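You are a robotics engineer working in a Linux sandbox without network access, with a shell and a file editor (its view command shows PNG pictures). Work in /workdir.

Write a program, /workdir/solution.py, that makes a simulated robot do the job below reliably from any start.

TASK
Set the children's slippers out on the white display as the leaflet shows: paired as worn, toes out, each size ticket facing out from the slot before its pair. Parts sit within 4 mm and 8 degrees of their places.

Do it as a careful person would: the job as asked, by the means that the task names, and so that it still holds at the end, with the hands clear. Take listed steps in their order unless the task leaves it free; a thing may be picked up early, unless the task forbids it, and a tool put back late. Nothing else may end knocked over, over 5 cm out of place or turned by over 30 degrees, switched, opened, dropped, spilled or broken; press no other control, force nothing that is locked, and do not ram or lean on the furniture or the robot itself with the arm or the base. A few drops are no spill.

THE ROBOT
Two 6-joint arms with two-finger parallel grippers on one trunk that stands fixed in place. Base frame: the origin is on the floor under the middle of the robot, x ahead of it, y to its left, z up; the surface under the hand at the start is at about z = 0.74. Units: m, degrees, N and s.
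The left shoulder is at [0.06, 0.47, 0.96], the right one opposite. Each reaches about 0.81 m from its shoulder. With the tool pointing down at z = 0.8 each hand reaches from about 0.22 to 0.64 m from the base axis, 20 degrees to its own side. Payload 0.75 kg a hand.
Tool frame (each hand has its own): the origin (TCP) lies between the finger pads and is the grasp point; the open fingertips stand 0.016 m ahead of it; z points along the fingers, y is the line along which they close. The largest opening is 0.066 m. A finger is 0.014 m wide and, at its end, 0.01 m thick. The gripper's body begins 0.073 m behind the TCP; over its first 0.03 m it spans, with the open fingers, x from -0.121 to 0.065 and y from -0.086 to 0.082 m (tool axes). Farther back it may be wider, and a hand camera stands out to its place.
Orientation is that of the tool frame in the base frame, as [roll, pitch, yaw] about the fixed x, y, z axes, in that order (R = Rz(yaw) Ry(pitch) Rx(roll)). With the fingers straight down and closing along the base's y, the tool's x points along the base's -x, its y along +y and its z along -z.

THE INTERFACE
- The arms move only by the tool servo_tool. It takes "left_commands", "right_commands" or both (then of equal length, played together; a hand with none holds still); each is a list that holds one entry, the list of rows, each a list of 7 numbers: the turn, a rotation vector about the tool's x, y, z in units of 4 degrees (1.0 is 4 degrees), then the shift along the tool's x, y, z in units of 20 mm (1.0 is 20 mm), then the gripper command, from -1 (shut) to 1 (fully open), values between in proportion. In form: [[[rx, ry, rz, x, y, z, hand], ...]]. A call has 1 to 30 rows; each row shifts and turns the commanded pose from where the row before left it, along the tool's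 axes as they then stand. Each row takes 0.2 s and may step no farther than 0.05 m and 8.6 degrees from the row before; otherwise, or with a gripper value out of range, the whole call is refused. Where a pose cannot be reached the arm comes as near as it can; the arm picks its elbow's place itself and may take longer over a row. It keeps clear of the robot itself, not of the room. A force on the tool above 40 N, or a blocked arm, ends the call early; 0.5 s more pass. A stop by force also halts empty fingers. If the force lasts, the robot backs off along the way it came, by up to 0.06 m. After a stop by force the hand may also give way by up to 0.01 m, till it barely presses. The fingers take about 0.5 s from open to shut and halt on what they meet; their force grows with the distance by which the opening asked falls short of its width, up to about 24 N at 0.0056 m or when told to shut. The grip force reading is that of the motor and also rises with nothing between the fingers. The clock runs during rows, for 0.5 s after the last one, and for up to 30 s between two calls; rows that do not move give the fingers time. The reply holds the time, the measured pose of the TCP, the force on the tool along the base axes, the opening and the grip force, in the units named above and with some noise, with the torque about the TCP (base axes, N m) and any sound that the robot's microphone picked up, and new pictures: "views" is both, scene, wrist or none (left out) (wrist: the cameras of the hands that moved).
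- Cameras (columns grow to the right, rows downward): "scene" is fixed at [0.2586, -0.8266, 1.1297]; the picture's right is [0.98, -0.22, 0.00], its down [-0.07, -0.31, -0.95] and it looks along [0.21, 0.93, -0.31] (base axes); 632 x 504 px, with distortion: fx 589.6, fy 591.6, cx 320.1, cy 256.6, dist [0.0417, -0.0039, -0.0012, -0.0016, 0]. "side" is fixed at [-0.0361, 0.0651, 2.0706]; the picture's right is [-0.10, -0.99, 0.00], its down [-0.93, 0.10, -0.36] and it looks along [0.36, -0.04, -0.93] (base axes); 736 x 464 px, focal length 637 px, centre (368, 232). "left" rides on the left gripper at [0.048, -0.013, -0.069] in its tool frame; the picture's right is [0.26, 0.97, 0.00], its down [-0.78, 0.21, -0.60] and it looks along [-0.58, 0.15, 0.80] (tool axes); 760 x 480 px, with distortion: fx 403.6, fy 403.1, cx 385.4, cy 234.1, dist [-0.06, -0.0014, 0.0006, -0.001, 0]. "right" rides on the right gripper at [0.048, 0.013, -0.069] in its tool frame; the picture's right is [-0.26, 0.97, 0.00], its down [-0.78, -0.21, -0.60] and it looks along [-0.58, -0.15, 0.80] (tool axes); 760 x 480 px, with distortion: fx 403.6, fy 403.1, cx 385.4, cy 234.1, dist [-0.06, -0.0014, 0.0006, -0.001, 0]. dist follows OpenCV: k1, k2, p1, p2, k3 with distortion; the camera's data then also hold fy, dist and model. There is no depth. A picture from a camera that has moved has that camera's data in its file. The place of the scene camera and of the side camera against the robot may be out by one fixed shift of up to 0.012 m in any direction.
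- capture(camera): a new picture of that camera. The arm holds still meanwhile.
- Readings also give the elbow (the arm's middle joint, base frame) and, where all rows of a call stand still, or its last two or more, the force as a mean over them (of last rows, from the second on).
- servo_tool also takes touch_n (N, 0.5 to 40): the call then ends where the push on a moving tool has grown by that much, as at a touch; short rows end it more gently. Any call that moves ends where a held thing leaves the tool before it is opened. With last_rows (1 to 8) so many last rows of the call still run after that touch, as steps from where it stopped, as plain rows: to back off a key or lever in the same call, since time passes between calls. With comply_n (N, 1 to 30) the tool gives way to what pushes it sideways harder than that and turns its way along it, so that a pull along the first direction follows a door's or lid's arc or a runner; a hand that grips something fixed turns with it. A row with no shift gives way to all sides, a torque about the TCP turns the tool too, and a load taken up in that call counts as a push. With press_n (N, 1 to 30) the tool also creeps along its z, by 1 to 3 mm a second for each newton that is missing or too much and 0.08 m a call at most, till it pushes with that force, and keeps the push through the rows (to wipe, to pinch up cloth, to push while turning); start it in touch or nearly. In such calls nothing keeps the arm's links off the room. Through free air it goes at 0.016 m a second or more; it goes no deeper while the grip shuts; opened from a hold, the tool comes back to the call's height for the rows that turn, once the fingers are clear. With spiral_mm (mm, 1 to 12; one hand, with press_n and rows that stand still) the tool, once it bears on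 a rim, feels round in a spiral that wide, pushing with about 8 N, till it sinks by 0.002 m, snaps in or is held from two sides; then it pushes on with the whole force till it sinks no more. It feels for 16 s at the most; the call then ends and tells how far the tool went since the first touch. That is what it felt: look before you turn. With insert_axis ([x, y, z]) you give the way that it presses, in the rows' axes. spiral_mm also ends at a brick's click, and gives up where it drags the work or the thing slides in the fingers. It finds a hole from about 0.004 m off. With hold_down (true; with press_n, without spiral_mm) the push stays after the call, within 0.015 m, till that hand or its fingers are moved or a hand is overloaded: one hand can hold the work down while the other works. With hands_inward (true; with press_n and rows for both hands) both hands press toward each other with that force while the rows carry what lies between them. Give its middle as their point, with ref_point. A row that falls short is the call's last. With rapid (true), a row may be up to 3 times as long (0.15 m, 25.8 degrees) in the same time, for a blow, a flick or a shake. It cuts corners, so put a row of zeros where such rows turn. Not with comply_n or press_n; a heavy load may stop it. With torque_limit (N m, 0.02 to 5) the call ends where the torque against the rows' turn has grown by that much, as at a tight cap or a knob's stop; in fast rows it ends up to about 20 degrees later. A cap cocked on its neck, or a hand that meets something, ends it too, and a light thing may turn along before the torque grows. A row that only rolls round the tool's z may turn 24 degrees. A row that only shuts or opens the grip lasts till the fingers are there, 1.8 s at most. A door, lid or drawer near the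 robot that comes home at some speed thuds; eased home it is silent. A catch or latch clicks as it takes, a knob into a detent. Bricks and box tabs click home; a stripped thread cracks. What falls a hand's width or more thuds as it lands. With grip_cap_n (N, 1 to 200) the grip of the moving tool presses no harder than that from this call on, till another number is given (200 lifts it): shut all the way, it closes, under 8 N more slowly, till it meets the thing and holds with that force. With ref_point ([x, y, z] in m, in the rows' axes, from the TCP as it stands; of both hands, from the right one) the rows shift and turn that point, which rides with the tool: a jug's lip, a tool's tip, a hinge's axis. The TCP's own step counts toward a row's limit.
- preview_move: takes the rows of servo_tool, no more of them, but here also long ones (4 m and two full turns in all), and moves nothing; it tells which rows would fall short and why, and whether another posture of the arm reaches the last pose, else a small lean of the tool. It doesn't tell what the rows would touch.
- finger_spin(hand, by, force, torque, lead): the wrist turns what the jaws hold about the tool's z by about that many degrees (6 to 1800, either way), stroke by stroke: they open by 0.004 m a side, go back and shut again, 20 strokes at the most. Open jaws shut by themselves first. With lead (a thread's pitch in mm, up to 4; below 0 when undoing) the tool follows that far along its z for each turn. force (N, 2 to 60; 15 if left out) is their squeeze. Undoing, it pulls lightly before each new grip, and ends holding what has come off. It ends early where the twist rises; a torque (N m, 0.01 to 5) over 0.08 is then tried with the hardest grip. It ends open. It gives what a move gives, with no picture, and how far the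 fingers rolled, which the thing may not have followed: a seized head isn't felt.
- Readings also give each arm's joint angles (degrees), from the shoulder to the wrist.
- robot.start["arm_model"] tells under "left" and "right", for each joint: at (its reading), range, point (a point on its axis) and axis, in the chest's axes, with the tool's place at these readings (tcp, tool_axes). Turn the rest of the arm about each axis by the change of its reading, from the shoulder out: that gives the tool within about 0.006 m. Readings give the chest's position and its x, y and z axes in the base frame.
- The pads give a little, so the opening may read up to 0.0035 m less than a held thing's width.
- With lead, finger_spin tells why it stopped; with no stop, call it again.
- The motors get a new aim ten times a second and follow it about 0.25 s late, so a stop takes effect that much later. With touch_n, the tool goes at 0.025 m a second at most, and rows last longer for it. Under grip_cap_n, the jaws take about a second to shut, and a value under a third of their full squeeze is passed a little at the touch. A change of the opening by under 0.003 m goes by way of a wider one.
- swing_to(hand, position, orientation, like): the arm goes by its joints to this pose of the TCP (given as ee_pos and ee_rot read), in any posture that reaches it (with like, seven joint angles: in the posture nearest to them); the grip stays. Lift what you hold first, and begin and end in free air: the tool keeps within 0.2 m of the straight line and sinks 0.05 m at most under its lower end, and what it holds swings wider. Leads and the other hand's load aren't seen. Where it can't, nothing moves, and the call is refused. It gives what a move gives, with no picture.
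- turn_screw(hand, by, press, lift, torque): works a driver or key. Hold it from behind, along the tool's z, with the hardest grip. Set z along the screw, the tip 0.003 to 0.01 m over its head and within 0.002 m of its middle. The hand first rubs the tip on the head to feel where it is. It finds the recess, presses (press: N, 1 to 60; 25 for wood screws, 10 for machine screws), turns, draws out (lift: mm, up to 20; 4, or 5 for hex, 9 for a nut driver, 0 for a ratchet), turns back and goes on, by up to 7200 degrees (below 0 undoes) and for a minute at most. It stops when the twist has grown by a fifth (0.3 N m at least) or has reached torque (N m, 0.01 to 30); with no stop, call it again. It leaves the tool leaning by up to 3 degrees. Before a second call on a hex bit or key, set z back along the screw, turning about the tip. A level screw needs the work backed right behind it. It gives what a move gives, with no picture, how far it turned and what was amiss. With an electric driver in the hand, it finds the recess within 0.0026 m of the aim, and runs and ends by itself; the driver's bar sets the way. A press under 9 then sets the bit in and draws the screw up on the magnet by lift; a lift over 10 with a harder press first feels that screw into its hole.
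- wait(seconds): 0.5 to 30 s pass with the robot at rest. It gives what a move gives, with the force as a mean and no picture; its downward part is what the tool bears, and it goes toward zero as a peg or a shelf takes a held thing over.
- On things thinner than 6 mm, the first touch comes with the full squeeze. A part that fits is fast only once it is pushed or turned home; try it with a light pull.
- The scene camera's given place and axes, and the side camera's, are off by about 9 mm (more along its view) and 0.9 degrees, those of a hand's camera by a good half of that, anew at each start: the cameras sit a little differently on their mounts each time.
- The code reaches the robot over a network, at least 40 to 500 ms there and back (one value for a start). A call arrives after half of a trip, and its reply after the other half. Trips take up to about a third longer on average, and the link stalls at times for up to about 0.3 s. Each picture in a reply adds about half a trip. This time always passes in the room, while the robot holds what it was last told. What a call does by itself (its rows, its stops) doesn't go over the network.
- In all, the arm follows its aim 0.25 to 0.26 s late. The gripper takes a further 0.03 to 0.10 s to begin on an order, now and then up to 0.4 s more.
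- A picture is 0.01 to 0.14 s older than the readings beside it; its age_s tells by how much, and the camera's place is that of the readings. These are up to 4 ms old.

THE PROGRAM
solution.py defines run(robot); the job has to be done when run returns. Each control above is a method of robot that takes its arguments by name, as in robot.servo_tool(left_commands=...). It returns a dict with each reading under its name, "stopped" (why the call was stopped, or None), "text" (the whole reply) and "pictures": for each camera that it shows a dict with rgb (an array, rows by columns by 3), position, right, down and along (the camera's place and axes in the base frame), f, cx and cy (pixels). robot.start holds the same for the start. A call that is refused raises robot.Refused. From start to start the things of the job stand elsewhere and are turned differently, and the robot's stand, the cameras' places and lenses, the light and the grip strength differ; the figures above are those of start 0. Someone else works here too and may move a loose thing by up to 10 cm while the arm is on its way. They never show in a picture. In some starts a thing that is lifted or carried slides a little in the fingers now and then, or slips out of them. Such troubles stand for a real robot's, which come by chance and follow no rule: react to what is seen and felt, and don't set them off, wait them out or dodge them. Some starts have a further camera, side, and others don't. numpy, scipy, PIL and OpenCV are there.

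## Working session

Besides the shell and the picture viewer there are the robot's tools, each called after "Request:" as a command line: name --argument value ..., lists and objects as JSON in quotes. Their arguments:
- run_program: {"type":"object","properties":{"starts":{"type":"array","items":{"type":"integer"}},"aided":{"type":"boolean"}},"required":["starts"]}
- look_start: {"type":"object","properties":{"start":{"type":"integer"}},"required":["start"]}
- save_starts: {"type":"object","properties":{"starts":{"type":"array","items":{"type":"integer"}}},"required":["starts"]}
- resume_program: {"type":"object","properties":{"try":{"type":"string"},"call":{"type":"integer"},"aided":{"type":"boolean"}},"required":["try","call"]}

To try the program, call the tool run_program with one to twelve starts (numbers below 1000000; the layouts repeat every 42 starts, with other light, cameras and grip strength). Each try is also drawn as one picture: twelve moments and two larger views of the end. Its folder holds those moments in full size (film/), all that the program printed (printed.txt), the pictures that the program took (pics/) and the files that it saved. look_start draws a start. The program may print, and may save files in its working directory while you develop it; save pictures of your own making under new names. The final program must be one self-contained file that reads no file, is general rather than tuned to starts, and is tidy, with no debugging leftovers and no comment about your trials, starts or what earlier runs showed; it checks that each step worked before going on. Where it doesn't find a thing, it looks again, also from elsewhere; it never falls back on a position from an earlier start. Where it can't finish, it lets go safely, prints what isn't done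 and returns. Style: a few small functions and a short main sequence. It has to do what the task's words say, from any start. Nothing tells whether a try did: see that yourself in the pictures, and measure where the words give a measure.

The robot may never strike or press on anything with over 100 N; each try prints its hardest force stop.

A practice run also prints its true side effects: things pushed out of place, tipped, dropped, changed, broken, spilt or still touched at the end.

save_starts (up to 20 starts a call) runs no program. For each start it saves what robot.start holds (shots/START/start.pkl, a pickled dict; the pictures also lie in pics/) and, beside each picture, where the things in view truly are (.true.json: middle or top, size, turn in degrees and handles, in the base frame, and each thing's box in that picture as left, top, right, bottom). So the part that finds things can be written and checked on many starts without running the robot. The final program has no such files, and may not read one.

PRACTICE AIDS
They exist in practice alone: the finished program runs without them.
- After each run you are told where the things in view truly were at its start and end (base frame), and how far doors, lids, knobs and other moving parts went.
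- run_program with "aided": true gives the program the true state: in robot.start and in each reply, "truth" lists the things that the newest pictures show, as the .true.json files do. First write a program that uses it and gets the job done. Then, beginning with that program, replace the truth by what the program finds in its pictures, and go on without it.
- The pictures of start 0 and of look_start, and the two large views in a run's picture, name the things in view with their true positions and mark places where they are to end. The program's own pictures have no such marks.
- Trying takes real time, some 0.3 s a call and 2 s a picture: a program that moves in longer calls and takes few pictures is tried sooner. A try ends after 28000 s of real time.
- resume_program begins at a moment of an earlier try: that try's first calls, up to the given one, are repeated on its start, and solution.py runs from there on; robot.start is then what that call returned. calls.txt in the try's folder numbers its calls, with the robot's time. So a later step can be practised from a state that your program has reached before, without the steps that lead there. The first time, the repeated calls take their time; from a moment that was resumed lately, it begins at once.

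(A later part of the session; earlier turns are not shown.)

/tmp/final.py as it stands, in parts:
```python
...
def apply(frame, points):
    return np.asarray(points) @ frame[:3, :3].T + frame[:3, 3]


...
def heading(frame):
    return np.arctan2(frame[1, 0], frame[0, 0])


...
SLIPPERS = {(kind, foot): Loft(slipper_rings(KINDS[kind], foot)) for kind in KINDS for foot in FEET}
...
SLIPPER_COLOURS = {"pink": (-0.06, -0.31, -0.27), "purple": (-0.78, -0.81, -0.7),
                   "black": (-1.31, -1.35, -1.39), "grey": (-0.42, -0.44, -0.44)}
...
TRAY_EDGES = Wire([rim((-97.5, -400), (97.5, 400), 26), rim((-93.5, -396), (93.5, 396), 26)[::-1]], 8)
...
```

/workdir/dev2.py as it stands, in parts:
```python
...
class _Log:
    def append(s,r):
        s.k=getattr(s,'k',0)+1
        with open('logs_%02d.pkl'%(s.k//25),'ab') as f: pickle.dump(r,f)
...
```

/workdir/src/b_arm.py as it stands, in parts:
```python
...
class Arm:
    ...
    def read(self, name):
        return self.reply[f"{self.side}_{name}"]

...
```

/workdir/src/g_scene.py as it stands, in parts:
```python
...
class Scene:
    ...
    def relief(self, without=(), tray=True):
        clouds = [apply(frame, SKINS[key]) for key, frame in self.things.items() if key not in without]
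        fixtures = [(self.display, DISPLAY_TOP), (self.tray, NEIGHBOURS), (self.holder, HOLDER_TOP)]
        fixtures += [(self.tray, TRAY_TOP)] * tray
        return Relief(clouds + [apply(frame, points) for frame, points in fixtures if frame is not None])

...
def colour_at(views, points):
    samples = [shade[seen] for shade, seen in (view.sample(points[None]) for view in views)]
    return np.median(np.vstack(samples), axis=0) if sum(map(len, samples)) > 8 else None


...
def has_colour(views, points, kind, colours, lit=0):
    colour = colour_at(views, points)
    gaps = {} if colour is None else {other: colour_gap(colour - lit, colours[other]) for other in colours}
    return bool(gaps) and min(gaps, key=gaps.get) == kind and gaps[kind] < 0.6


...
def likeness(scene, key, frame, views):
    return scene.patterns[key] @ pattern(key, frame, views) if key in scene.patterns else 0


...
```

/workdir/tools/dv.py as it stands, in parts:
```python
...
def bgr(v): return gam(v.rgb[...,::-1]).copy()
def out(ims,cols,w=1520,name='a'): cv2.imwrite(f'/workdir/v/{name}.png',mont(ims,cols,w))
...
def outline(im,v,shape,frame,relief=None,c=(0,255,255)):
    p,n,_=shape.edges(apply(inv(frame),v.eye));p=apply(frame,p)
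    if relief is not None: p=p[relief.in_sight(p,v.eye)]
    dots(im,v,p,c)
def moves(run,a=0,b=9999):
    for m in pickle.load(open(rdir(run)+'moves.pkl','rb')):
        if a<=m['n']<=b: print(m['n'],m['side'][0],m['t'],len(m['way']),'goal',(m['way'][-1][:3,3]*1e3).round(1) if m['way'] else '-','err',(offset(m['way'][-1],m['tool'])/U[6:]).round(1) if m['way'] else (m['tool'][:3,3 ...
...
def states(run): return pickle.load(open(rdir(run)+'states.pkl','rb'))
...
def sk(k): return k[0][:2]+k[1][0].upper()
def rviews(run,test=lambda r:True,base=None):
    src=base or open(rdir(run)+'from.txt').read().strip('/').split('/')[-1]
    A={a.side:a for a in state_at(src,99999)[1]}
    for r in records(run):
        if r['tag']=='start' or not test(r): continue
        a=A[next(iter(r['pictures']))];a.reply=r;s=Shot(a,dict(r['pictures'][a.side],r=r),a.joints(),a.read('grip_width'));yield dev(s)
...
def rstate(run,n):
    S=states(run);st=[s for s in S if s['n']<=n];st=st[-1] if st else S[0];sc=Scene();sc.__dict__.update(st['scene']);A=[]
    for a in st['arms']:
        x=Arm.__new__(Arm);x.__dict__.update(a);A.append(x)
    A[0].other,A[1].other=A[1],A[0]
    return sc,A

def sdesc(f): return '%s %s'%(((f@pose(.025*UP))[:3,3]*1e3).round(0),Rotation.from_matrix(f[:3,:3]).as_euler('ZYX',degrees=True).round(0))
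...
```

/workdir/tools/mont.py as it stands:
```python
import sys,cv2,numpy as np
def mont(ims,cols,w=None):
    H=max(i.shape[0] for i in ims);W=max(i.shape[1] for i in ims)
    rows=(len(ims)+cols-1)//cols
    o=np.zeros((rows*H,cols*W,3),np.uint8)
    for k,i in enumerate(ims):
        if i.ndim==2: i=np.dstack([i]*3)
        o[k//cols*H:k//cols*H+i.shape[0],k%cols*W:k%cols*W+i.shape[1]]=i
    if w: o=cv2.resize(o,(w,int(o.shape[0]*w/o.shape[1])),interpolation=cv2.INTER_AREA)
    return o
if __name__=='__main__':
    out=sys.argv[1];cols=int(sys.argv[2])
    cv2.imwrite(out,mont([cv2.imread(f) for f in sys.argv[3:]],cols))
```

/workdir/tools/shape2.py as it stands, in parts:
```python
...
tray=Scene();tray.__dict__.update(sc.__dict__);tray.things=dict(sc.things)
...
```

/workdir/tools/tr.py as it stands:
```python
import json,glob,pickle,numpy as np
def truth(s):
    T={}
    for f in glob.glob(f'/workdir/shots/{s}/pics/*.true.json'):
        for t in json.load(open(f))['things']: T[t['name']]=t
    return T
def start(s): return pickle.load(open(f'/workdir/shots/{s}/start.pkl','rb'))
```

View /workdir/v/r42a.png

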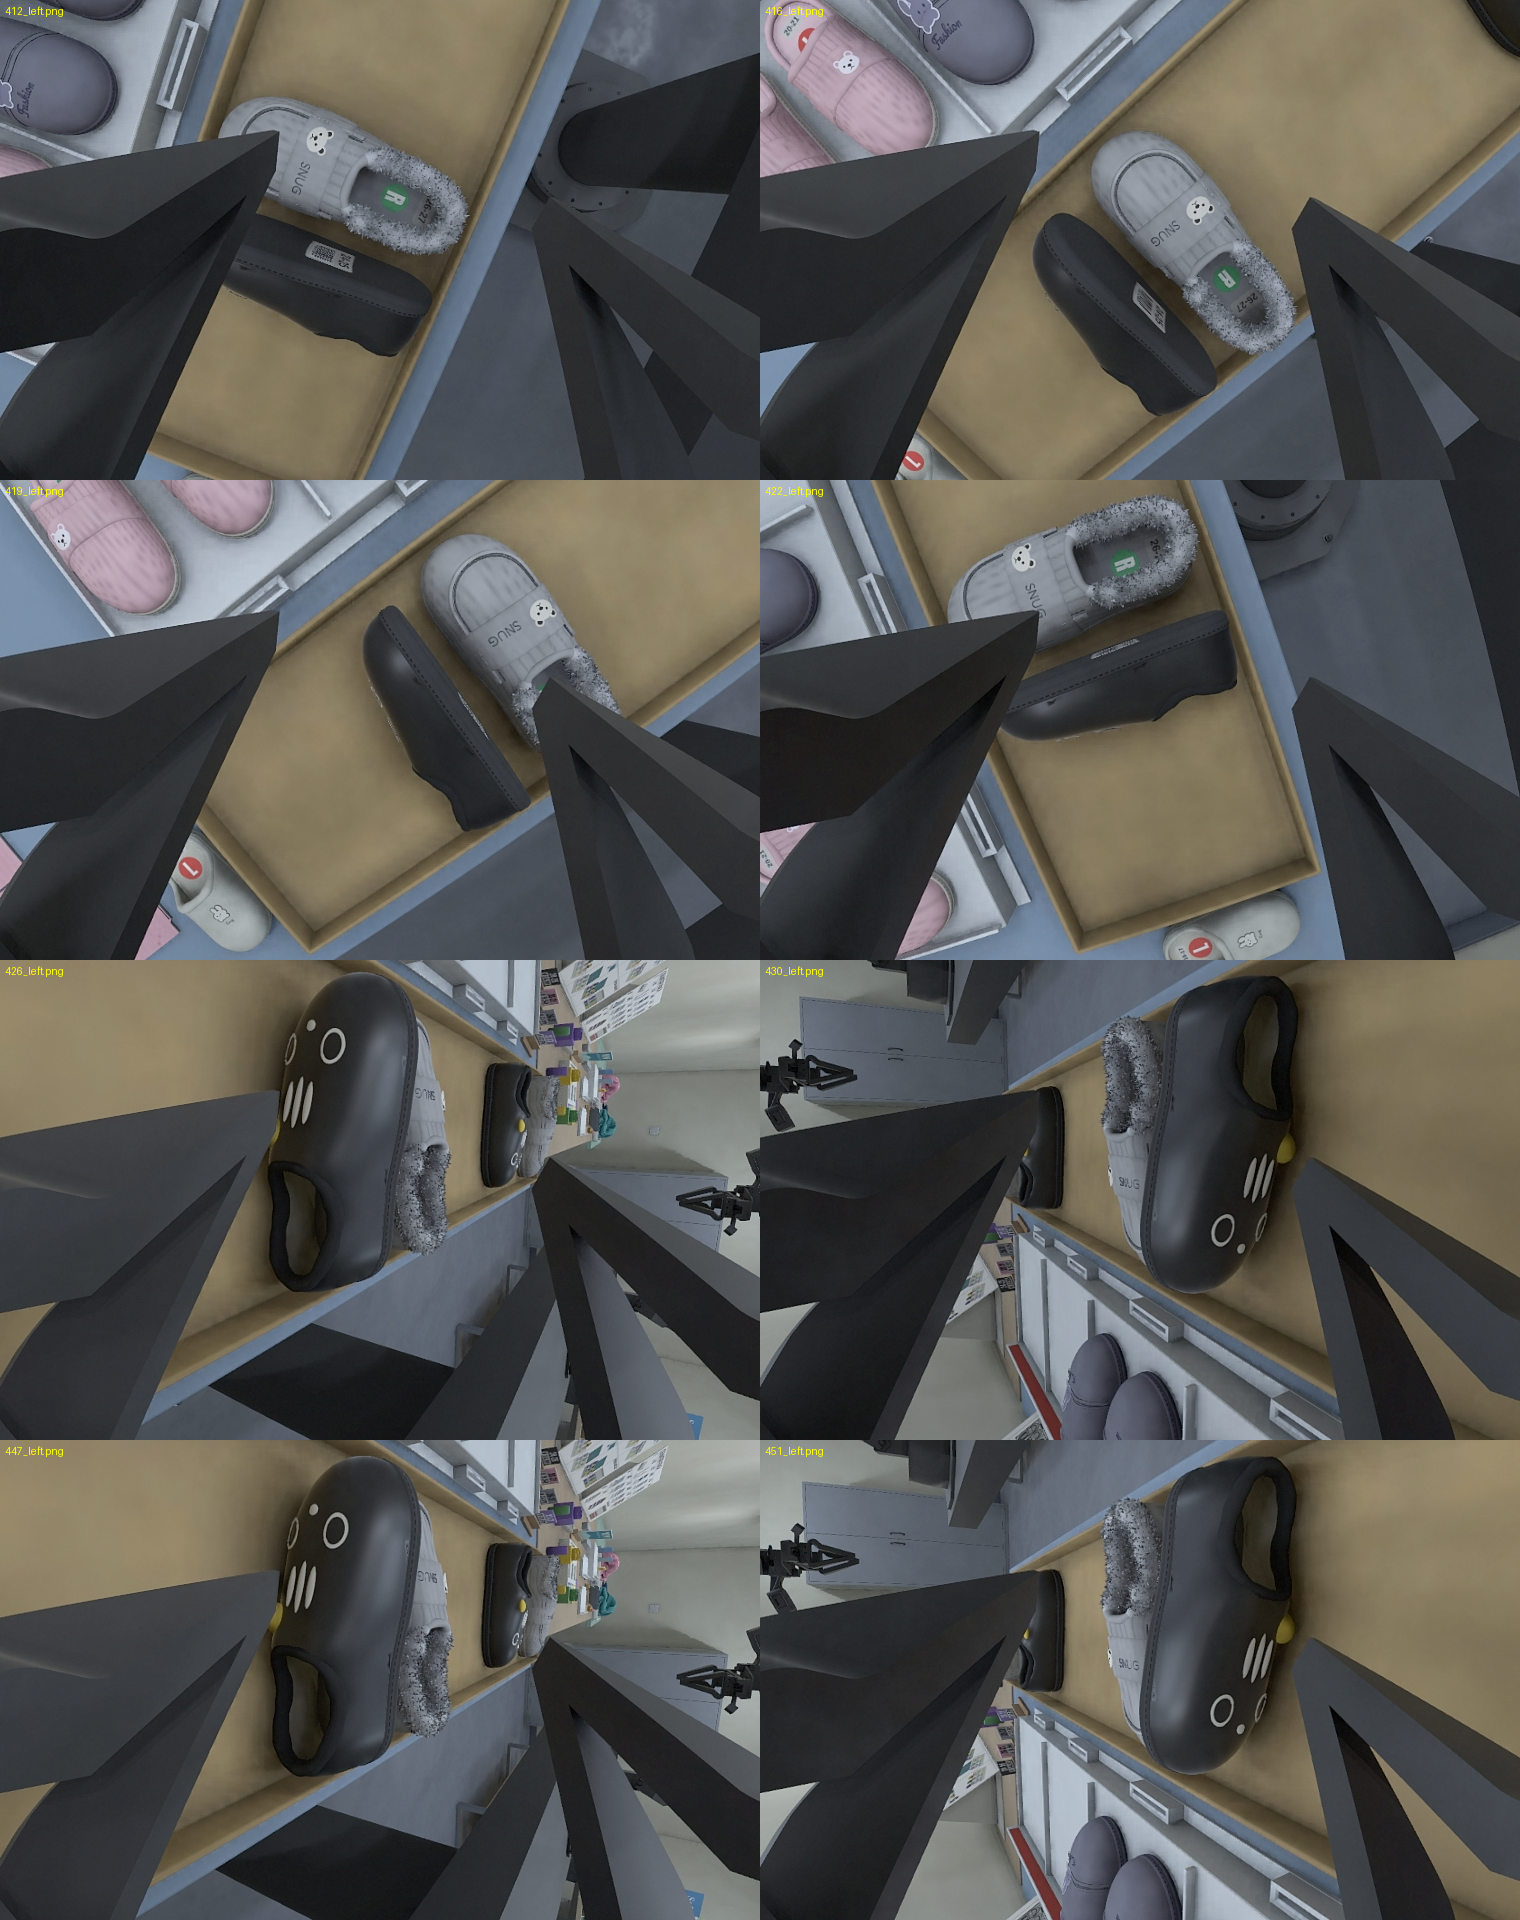

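```bash
cd /workdir; cat > /tmp/d1.py <<'E'
exec(open('/workdir/tools/dv.py').read())
run='042_start91'
S=states(run);print([s['n'] for s in S])
sc,A=rstate(run,46);key=('black','left')
print(sdesc(sc.things[key]), {sk(k):sdesc(f) for k,f in sc.things.items() if k in SLIPPERS})
print('tray',sc.tray[:3,3],np.degrees(heading(sc.tray)))
V=list(rviews(run,lambda r:r['n'] in range(34,54),base=run));print([(v.r['n'],v.tag) for v in V])
ins=V[-2:];rel=sc.relief([key]);fr=sc.things[key]
ims=[]
for way in (level_slipper,tilted_slipper):
    f=way(sc,key,fr,ins,rel);upper=apply(f.frame,SLIPPERS[key].points[22:34,3:11].reshape(-1,3))
    print(way.__name__,f.support,sdesc(f.frame),colour_at(ins,upper),has_colour(ins,upper,'black',SLIPPER_COLOURS),likeness(sc,key,f.frame,ins))
print(SLIPPER_COLOURS)
for v in V:
    im=bgr(v);outline(im,v,SLIPPERS[key],fr,rel,(0,255,255));outline(im,v,SLIPPERS[key],f.frame,rel,(0,0,255));outline(im,v,TRAY_EDGES,sc.tray,None,(0,255,0));ims.append(im)
out(ims,2,name='r42b')
E
python3 /tmp/d1.py
```

```text
[34, 46, 54, 66, 74, 86]
[418. 311. 770.] [  -0.   -5. -101.] {'puR': '[656. 243. 792.] [178.   0.   0.]', 'piR': '[655. 401. 792.] [177.   0.   0.]', 'blR': '[427. -85. 768.] [178.  -0.   0.]', 'piL': '[656. 326. 792.] [-177.   -0.    0.]', 'grL': '[ 427. -278.  768.] [-180.   -0.    0.]', 'puL': '[656. 168. 793.] [-177.   -0.    0.]', 'blL': '[418. 311. 770.] [  -0.   -5. -101.]', 'grR': '[426. 235. 767.] [-1.  0. -0.]'}
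tray [0.43 0.06 0.74] -0.2303818997513555
[(37, 'look_for'), (40, 'look_for'), (43, 'look_for'), (46, 'look_for'), (49, 'inspect'), (53, 'inspect')]
level_slipper 0.3596538306989219 [414. 307. 767.] [-0.  0. -0.] [-1.33 -1.36 -1.37] True -0.02457350979544329
tilted_slipper 0.7615205237270124 [422. 311. 774.] [  -5.   -2. -101.] [-1.61 -1.74 -1.92] False 0.22729685159094626
{'pink': (-0.06, -0.31, -0.27), 'purple': (-0.78, -0.81, -0.7), 'black': (-1.31, -1.35, -1.39), 'grey': (-0.42, -0.44, -0.44)}
```

View /workdir/v/r42b.png

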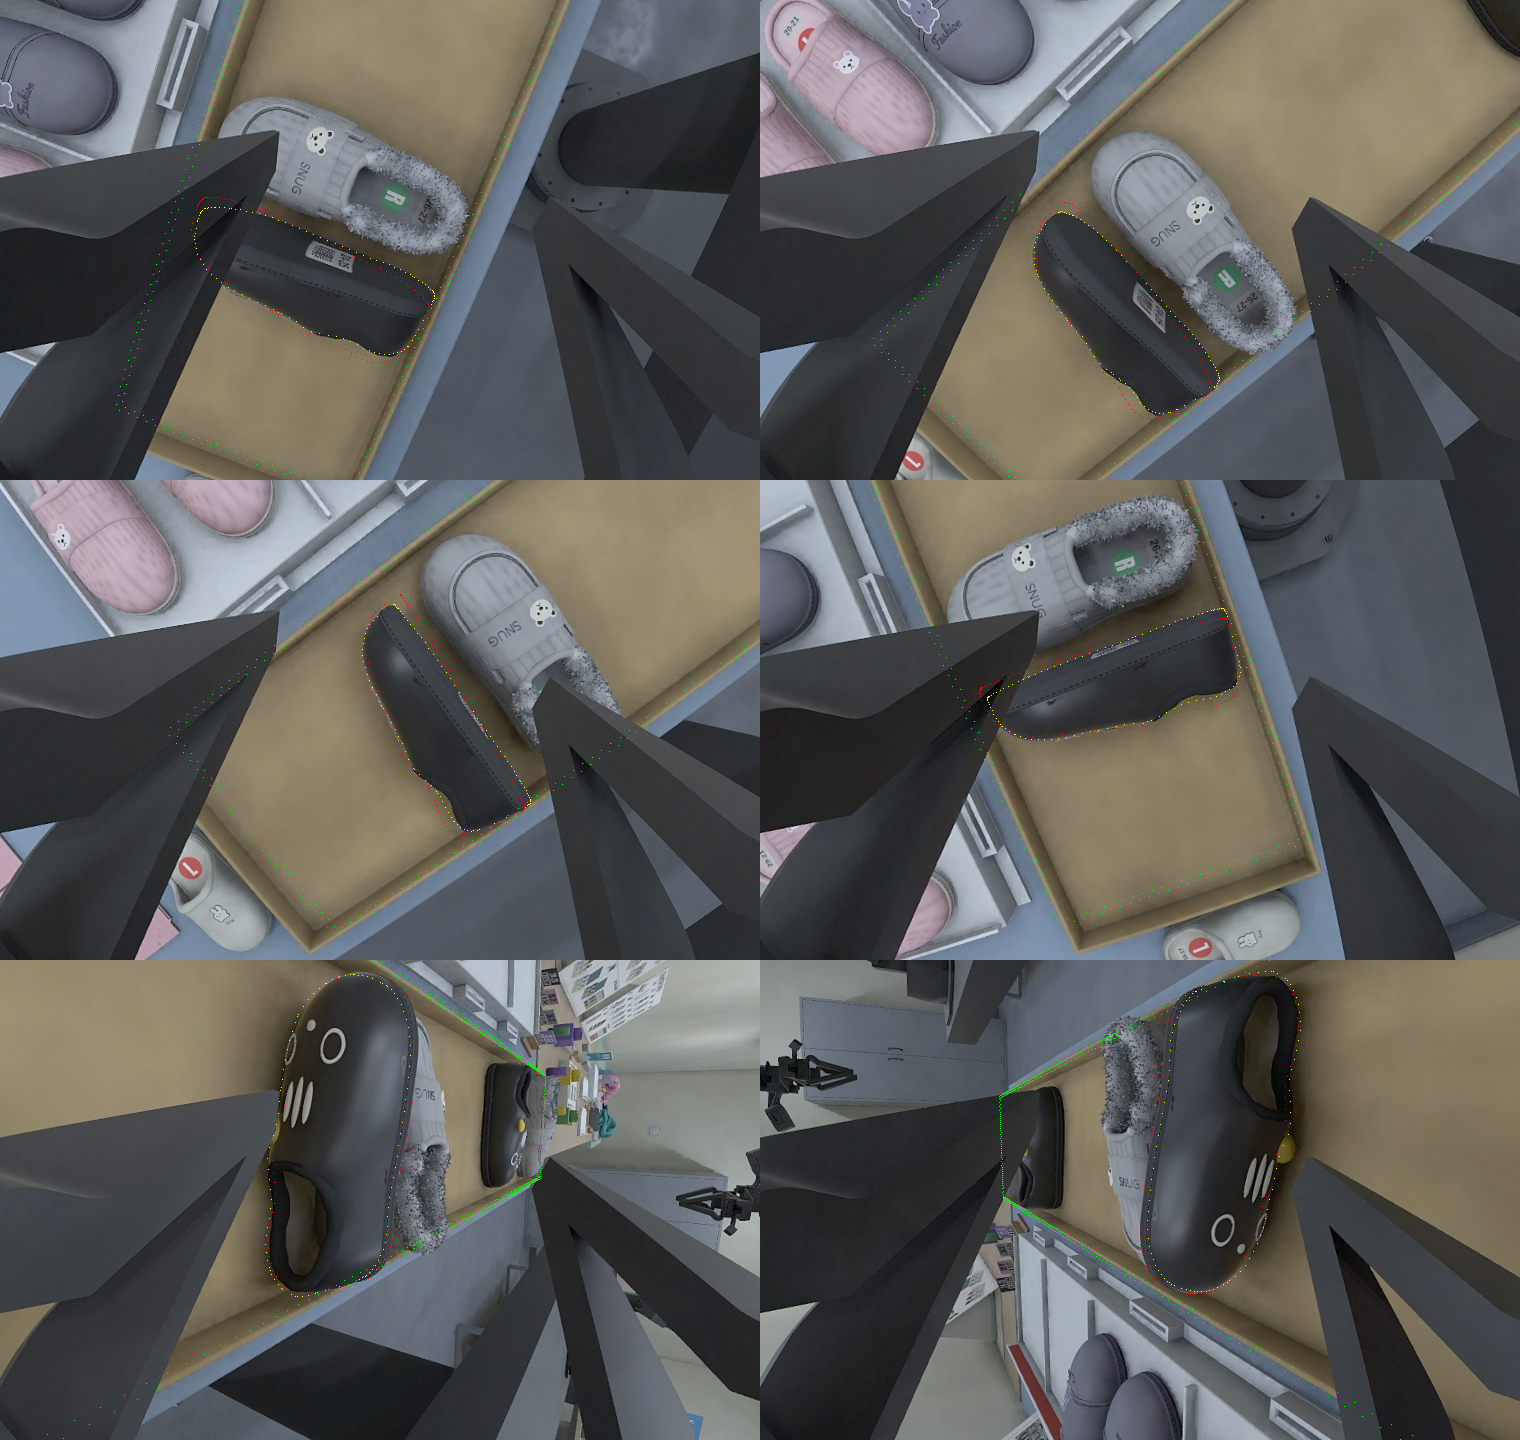

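```bash
cd /workdir; cat src/d_things.py src/a_geometry.py
```

```text
# ---------------------------------------------------------------- the things

# Shape of a right slipper in mm, toe along x: length, sole height, degrees that it is askew when
# set straight, roundness of the heel's back, squareness of the section at heel and vamp, then half
# widths and heights at the stations below.
Kind = namedtuple("Kind", "length sole skew back square widths heights")
WIDTH_STATIONS = [-1, -0.7, -0.35, 0, 0.35, 0.7, 1]
HEIGHT_STATIONS = [-1, -0.75, -0.4, -0.24, -0.12, 0.15, 0.5, 0.8, 1]
KINDS = {
    "pink": Kind(139, 9.1, -3, 0.31, (2.7, 2.8), (26.5, 29.3, 26.3, 27.1, 29.9, 34, 31.1),
                 (17.9, 17.2, 21.6, 33, 43, 39.6, 34.7, 34.3, 29.1)),
    "purple": Kind(150, 6.3, -2.5, 0.08, (5.2, 2.7), (32.8, 32.5, 27.7, 29.1, 33, 38.4, 35.6),
                   (51.5, 50.2, 44.7, 47.1, 47, 43.1, 40.7, 40.4, 35.4)),
    "black": Kind(161, 8.2, -1.8, 0.11, (3.7, 2.4), (30.5, 33.6, 28.2, 30.4, 34.5, 39.7, 36.4),
                  (59.1, 55.6, 48.4, 49.8, 51.5, 46.8, 44.8, 44.5, 38.9)),
    "grey": Kind(172, 11.4, -0.8, 0.09, (4.8, 2.8), (36.9, 36, 30.2, 32.4, 36.1, 42, 38.2),
                 (61.9, 58.9, 56.6, 55.9, 56.2, 54.9, 46.7, 45.1, 41.7)),
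}
FEET = {"right": 1, "left": -1}


def slipper_rings(kind, foot, stations=45, around=28):
    along = -np.cos(np.linspace(0.03, np.pi - 0.03, stations))[:, None]
    angle = (np.arange(around) + 0.5) * 2 * np.pi / around
    cos, sin = np.cos(angle), np.sin(angle)
    power = np.where(sin > 0, 2 / np.interp(along, [-0.3, 0], kind.square), 0.45)
    width = (1 - along ** 2) ** 0.42 * PchipInterpolator(WIDTH_STATIONS, kind.widths)(along)
    ends = (1 - along ** 2) ** np.where(along < 0, kind.back, 0.3)
    dome = ends * (PchipInterpolator(HEIGHT_STATIONS, kind.heights)(along) - kind.sole)
    y = width * np.sign(cos) * np.abs(cos) ** power + FEET[foot] * 1.4 * np.maximum(along - 0.3, 0) ** 2
    z = kind.sole + np.where(sin > 0, dome, -kind.sole) * np.abs(sin) ** power
    return np.dstack([np.broadcast_to(along * kind.length / 2, y.shape), y, z]) * MM


def vamp_points(kind, foot):
    """A table of points, 1 mm apart, on the front of a slipper's upper."""
    top = slipper_rings(kind, foot, 120, 100)[:, :50].reshape(-1, 3)
    cells = grid(np.arange(-6, 0.36 * kind.length), np.arange(-20, 21)) * MM
    return np.c_[cells, griddata(top[:, :2], top[:, 2], cells)].reshape(-1, 41, 3)


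SLIPPERS = {(kind, foot): Loft(slipper_rings(KINDS[kind], foot)) for kind in KINDS for foot in FEET}
VAMPS = {(kind, foot): vamp_points(KINDS[kind], foot) for kind, foot in SLIPPERS}
SLIPPER_MIDDLE = pose([0, 0, 0.025])
DISC = np.array([-0.036, 0.0, 0.013])  # green in a right slipper, red in a left one
# Log colours against the white of the deck.
SLIPPER_COLOURS = {"pink": (-0.06, -0.31, -0.27), "purple": (-0.78, -0.81, -0.7),
                   "black": (-1.31, -1.35, -1.39), "grey": (-0.42, -0.44, -0.44)}
TICKET_COLOURS = {"pink": (-0.6, -0.92, -0.85), "purple": (-0.94, -1.14, -0.82),
                  "black": (-1.65, -1.71, -1.72), "grey": (-0.95, -0.99, -0.99)}


def block(low, high):
    """Points on the top of a box given in mm."""
    return grid(*(np.linspace(a, b, int((b - a) / 2) + 2) for a, b in zip(low[:2], high[:2])), [high[2]]) * MM


def framed(middle, half, band, weights):
    """Patches that rate a rectangle against the band round it."""
    (a, b), weights = half, np.array(weights, float)
    patches = [((-a, -b), (a, b), 4), ((-a - band, -b), (-a, b), -1), ((a, -b), (a + band, b), -1),
               ((-a, -b - band), (a, -b), -1), ((-a, b), (a, b + band), -1)]
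    return [(np.add(low, middle), np.add(high, middle), share * weights) for low, high, share in patches]


# The display's frame: on the table under the middle of its front face, x to the back.
DECK_Z, SLOT_X, SLOT_TOP, SLOT_FLOOR = 0.029, -0.0068, 0.018, 0.004
BAYS = {"pink": 237, "purple": 79, "black": -79, "grey": -237}
DIVIDERS = (-316, -158, 0, 158, 316)
LEAFLET = np.array([[x, y, min(280, 1.73 * (x - 200))] for x, y in grid(range(200, 400, 2), range(-280, 280, 2))]) * MM
DISPLAY_TOP = np.vstack([block((0, -317.5), (185, 317.5, 29)), block((185, -317.5), (190, 317.5, 57.5)), LEAFLET]
                        + [block((2, y - 1.5), (185, y + 1.5, 38)) for y in DIVIDERS]
                        + [block((-12.6, y - 30), (0, y + 30, 18)) for y in BAYS.values()])
DISPLAY_PATTERN = framed((92, 0), (92, 317), 24, (1, 0, 0)) + framed((204, 0), (8, 312), 16, (1, -1, 0))
SLOT_LINES = {kind: [[(0, y + 30, 18.2), (-12.6, y + 30, 18.2), (-12.6, y - 30, 18.2), (0, y - 30, 18.2)],
                     rim((-9.1, y - 25.9), (-4.6, y + 25.9), 17.9)[::-1]] for kind, y in BAYS.items()}
DECK_LINES = [rim((1.9, y - 1.4), (182, y + 1.4), 37.9) for y in DIVIDERS] + [
    [(0, 317.5, 29), (0, -317.5, 29)],
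    [(185.4, y, z) for y, z in ((-309.4, 40.4), (309.4, 40.4), (309.4, 56.3), (-309.4, 56.3), (-309.4, 40.4))]]
DISPLAY_EDGES = Wire(DECK_LINES + sum(SLOT_LINES.values(), []), 6)

# The tray's frame: on the table under its middle, y along it.
TRAY_FLOOR, TRAY_INSIDE = 0.004, np.array([0.0935, 0.396])
TRAY_TOP = np.vstack([block((x - 2, -400), (x + 2, 400, 26)) for x in (-95.5, 95.5)]
                     + [block((-97.5, y - 2), (97.5, y + 2, 26)) for y in (-398, 398)]
                     + [block((-97.5, -400), (97.5, 400, 4))])
TRAY_PATTERN = framed((0, 0), (97, 400), 16, (1, 0, -1))
TRAY_EDGES = Wire([rim((-97.5, -400), (97.5, 400), 26), rim((-93.5, -396), (93.5, 396), 26)[::-1]], 8)

# Other things stand beyond the tray's ends.
NEIGHBOURS = np.vstack([block((-150, 420), (100, 600, 35)), block((-150, -700), (500, -500, 62))])

# A ticket's frame: in the middle of its lower edge, the print toward -x. The holder's is turned alike.
TICKET = Card((3, 50, 42), ((-21.3, 14.7), (21.3, 26.85)))
TICKET_GROUND = grid([-1.5], [-22, -20, -18, 18, 20, 22], [30, 33, 36, 39]) * MM
TICKET_SIZE = grid([-1.5], np.arange(-14, 14.1, 0.5), [31, 33, 35, 37]).reshape(-1, 4, 3) * MM
TICKET_MIDDLE = pose([0, 0, 0.021])
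TICKET_PLAIN = grid([0], (-21, -8, 8, 21), (-17, -10, 10, 17)) * MM  # these two from its middle
TICKET_BESIDE = np.vstack([grid([0], (-30, 30), (-17, -6, 6, 17)), grid([0], (-21, -8, 8, 21), (-26, 26))]) * MM
TICKET_FLIPS = [TICKET_MIDDLE @ pose(axes=np.diag(signs)) @ inv(TICKET_MIDDLE)
                for signs in ((1, 1, 1), (1, -1, -1), (-1, 1, -1), (-1, -1, 1))]
HOLDER_SLOTS = [pose([x * MM, 0, 0.006]) for x in (-54, -18, 18, 54)]
HOLDER_TOP = np.vstack([block((-72, -40), (72, 40, 6))] + [block((x - 6, -30), (x + 6, 30, 20)) for x in (-54, -18, 18, 54)])
HOLDER_PATTERN = framed((-10, 0), (72, 40), 16, (1, 0, -1))
HOLDER_EDGES = Wire([rim((-72, -40), (72, 40), 6)] + [rim((x - 6.3, -30), (x + 6.3, 30), 20) for x in (-54, -18, 18, 54)], 3)

TICKETS = [(kind, "ticket") for kind in KINDS]
SHAPES = {**SLIPPERS, **dict.fromkeys(TICKETS, TICKET)}
SKINS = {(kind, foot): slipper_rings(KINDS[kind], foot, 120, 100).reshape(-1, 3) for kind, foot in SLIPPERS}
SKINS.update(dict.fromkeys(TICKETS, grid((-1.5, 1.5), np.linspace(-25, 25, 26), np.linspace(0, 42, 22)) * MM))

# What may stand on the table before anything has been seen.
CLUTTER = np.array([[x, y, np.clip(TABLE_Z + 1.73 * (x - 0.685), 0.82, 1.03)]
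                    for x, y in grid(np.arange(0.26, 1.0, 0.005), np.arange(-0.85, 0.85, 0.005))])


class Relief:
    """A map of how high the things on the table stand."""
    CORNER, CELL, SHAPE = np.array([0.0, -0.9]), 0.0025, (440, 720)

    def __init__(self, clouds):
        heights = np.full(self.SHAPE, TABLE_Z, np.float32)
        for points in clouds:
            np.maximum.at(heights, self.cells(points), points[:, 2].astype(np.float32))
        self.tight = cv2.morphologyEx(heights, cv2.MORPH_CLOSE, np.ones((3, 3)))
        self.wide = cv2.dilate(heights, np.ones((7, 7)))

    def cells(self, points):
        return tuple(np.clip((points[:, :2] - self.CORNER) / self.CELL, 0, np.array(self.SHAPE) - 1).astype(int).T)

    def clearance(self, frame, points, wide=False):
        points = apply(frame, points)
        return (points[:, 2] - (self.wide if wide else self.tight)[self.cells(points)]).min()

    def in_sight(self, points, eye):
        along = points[:, None] + unit(eye - points)[:, None] * np.arange(0.005, 0.11, 0.005)[:, None]
        along = along.reshape(-1, 3)
        return (along[:, 2] > self.tight[self.cells(along)] - 0.001).reshape(len(points), 21).all(1)
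"""Sets the children's slippers and their size tickets out on the display.

Lengths are in metres and angles in radians, save in the tables marked mm.
"""
import contextlib
import itertools
from collections import Counter, namedtuple

import cv2
import numpy as np
from numpy.linalg import inv, norm
from scipy.interpolate import PchipInterpolator, griddata
from scipy.sparse.csgraph import dijkstra
from scipy.spatial.transform import Rotation

MM, DEG = 1e-3, np.pi / 180
UP = np.array([0.0, 0.0, 1.0])
TABLE_Z = 0.74


class Trouble(Exception):
    """A step did not work out."""


# ---------------------------------------------------------------- geometry

def pose(place=(0, 0, 0), axes=np.eye(3)):
    matrix = np.eye(4)
    matrix[:3, :3], matrix[:3, 3] = axes, place
    return matrix


def turn(axis, angle):
    """Rotation about the x (0), y (1) or z (2) axis."""
    i, j = (axis + 1) % 3, (axis + 2) % 3
    matrix = np.eye(3)
    matrix[i, i] = matrix[j, j] = np.cos(angle)
    matrix[j, i], matrix[i, j] = np.sin(angle), -np.sin(angle)
    return matrix


def apply(frame, points):
    return np.asarray(points) @ frame[:3, :3].T + frame[:3, 3]


def unit(vectors):
    return vectors / (norm(vectors, axis=-1, keepdims=True) + 1e-12)


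def heading(frame):
    return np.arctan2(frame[1, 0], frame[0, 0])


def offset(start, end):
    """Shift and rotation vector, in base axes, that lead from one pose to another."""
    rotation = Rotation.from_matrix(end[:3, :3] @ start[:3, :3].T)
    return np.r_[end[:3, 3] - start[:3, 3], rotation.as_rotvec()]


def moved(frame, step):
    """The pose after a shift in base axes, and a rotation vector if one follows."""
    rotation = Rotation.from_rotvec(step[3:]).as_matrix() if len(step) > 3 else np.eye(3)
    return pose(frame[:3, 3] + step[:3], rotation @ frame[:3, :3])


def between(start, end, step=0.02, angle=6 * DEG):
    """Poses along the straight way, the start left out."""
    way = offset(start, end)
    count = int(max(norm(way[:3]) / step, norm(way[3:]) / angle)) + 1
    return [moved(start, way * (i + 1) / count) for i in range(count)]


def grid(*axes):
    return np.stack(np.meshgrid(*axes, indexing="ij"), -1).reshape(-1, len(axes))


def rim(low, high, z):
    """The line round a level rectangle, counterclockwise."""
    return [(*low, z), (high[0], low[1], z), (*high, z), (low[0], high[1], z), (*low, z)]
```

```bash
cd /workdir; cat > /tmp/d2.py <<'E'
exec(open('/workdir/tools/dv.py').read())
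run='042_start91'
sc,A=rstate(run,46);key=('black','left')
V=list(rviews(run,lambda r:r['n'] in range(0,38),base=run));print([(v.r['n'],v.tag) for v in V])
ims=[]
for v in V:
    im=bgr(v);outline(im,v,TRAY_EDGES,sc.tray,None,(0,255,0));outline(im,v,SLIPPERS['grey','right'],sc.things['grey','right'],None,(0,255,255));ims.append(im)
out(ims,2,name='r42c')
moves(run,19,36)
E
python3 /tmp/d2.py
```

```text
[(7, 'look_for'), (10, 'look_for'), (13, 'look_for'), (16, 'look_for'), (19, 'inspect'), (21, 'take'), (37, 'look_for')]
20 l 669.2 20 goal [482.3 346.7 836.8] err [ 0.3  0.4 -0.1 -0.1  0.1  0. ] lead [0. 0. 0. 0. 0. 0.] F [-6.6, 2.0, 1.0] 0.0658 
22 l 670.3 2 goal [475.2 347.6 814.9] err [ 1.1  0.9  0.4 -0.1 -0.3 -0.1] lead [0. 0. 0. 0. 0. 0.] F [1.1, 0.1, 2.6] 0.0658 
23 l 671.3 2 goal [469.9 348.2 798.8] err [ 0.6  1.2 -0.3  0.   0.1 -0.1] lead [-0.1  0.1 -0.  -0.   0.2 -0.1] F [0.6, 0.0, 2.0] 0.0658 
24 l 672.5 2 goal [465.3 348.8 784.5] err [-0.3  0.4 -0.3  0.1  0.1 -0.1] lead [-0.2 -0.   0.1 -0.1  0.1 -0.3] F [0.8, -0.4, 2.4] 0.0658 
25 l 673.9 0 goal - err [464.7 349.2 784.1] lead [-0.2 -0.   0.1 -0.1  0.1 -0.3] F [1.2, -0.1, 6.4] 0.0586 
28 l 688.9 37 goal [423.2 305.6 869.3] err [ 1.7 -0.2  0.6  0.2 -0.2 -0.3] lead [0. 0. 0. 0. 0. 0.] F [-5.1, -0.3, 2.7] 0.057 
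29 l 689.9 2 goal [423.2 305.6 852.3] err [ 2.2 -0.2 -0.7  0.5 -0.4 -0.3] lead [0. 0. 0. 0. 0. 0.] F [-4.3, 0.1, 2.2] 0.057 
30 l 690.9 2 goal [423.2 305.6 838.3] err [ 0.3 -0.2 -0.4  0.3 -0.  -0.2] lead [ 0.1 -0.   0.4 -0.2  0.2  0.1] F [-3.9, -0.2, 3.1] 0.057 
31 l 691.7 1 goal [423.2 305.6 830.3] err [ 0.3 -0.4 -1.  -0.1 -0.   0.4] lead [ 0.1  0.   0.5 -0.4  0.4  0.2] F [-4.3, 0.3, 3.4] 0.057 
32 l 692.5 1 goal [423.2 305.6 825.2] err [ 0.1 -0.3 -0.3 -0.1 -0.   0.4] lead [ 0.1  0.   0.5 -0.4  0.4  0.2] F [-4.1, -0.3, 3.5] 0.057 
33 l 693.6 0 goal - err [425.6 305.3 824.6] lead [ 0.1  0.   0.5 -0.4  0.4  0.2] F [-3.8, 0.2, 3.9] 0.0661 
34 l 695.2 5 goal [421.5 360.4 828.9] err [-1.8 -2.5 -1.9 -0.3  0.5 -0.2] lead [ 0.1  0.   0.5 -0.4  0.4  0.2] F [-1.7, -2.8, -0.2] 0.0661 
35 l 701.7 16 goal [384.2 232.6 950.6] err [-0.   1.1 -1.2  0.2  0.  -0.2] lead [0. 0. 0. 0. 0. 0.] F [6.4, -2.9, -0.2] 0.0661 
36 l 702.7 0 goal - err [384.1 233.4 950. ] lead [0. 0. 0. 0. 0. 0.] F [6.8, -2.5, -1.3] 0.0661 
```

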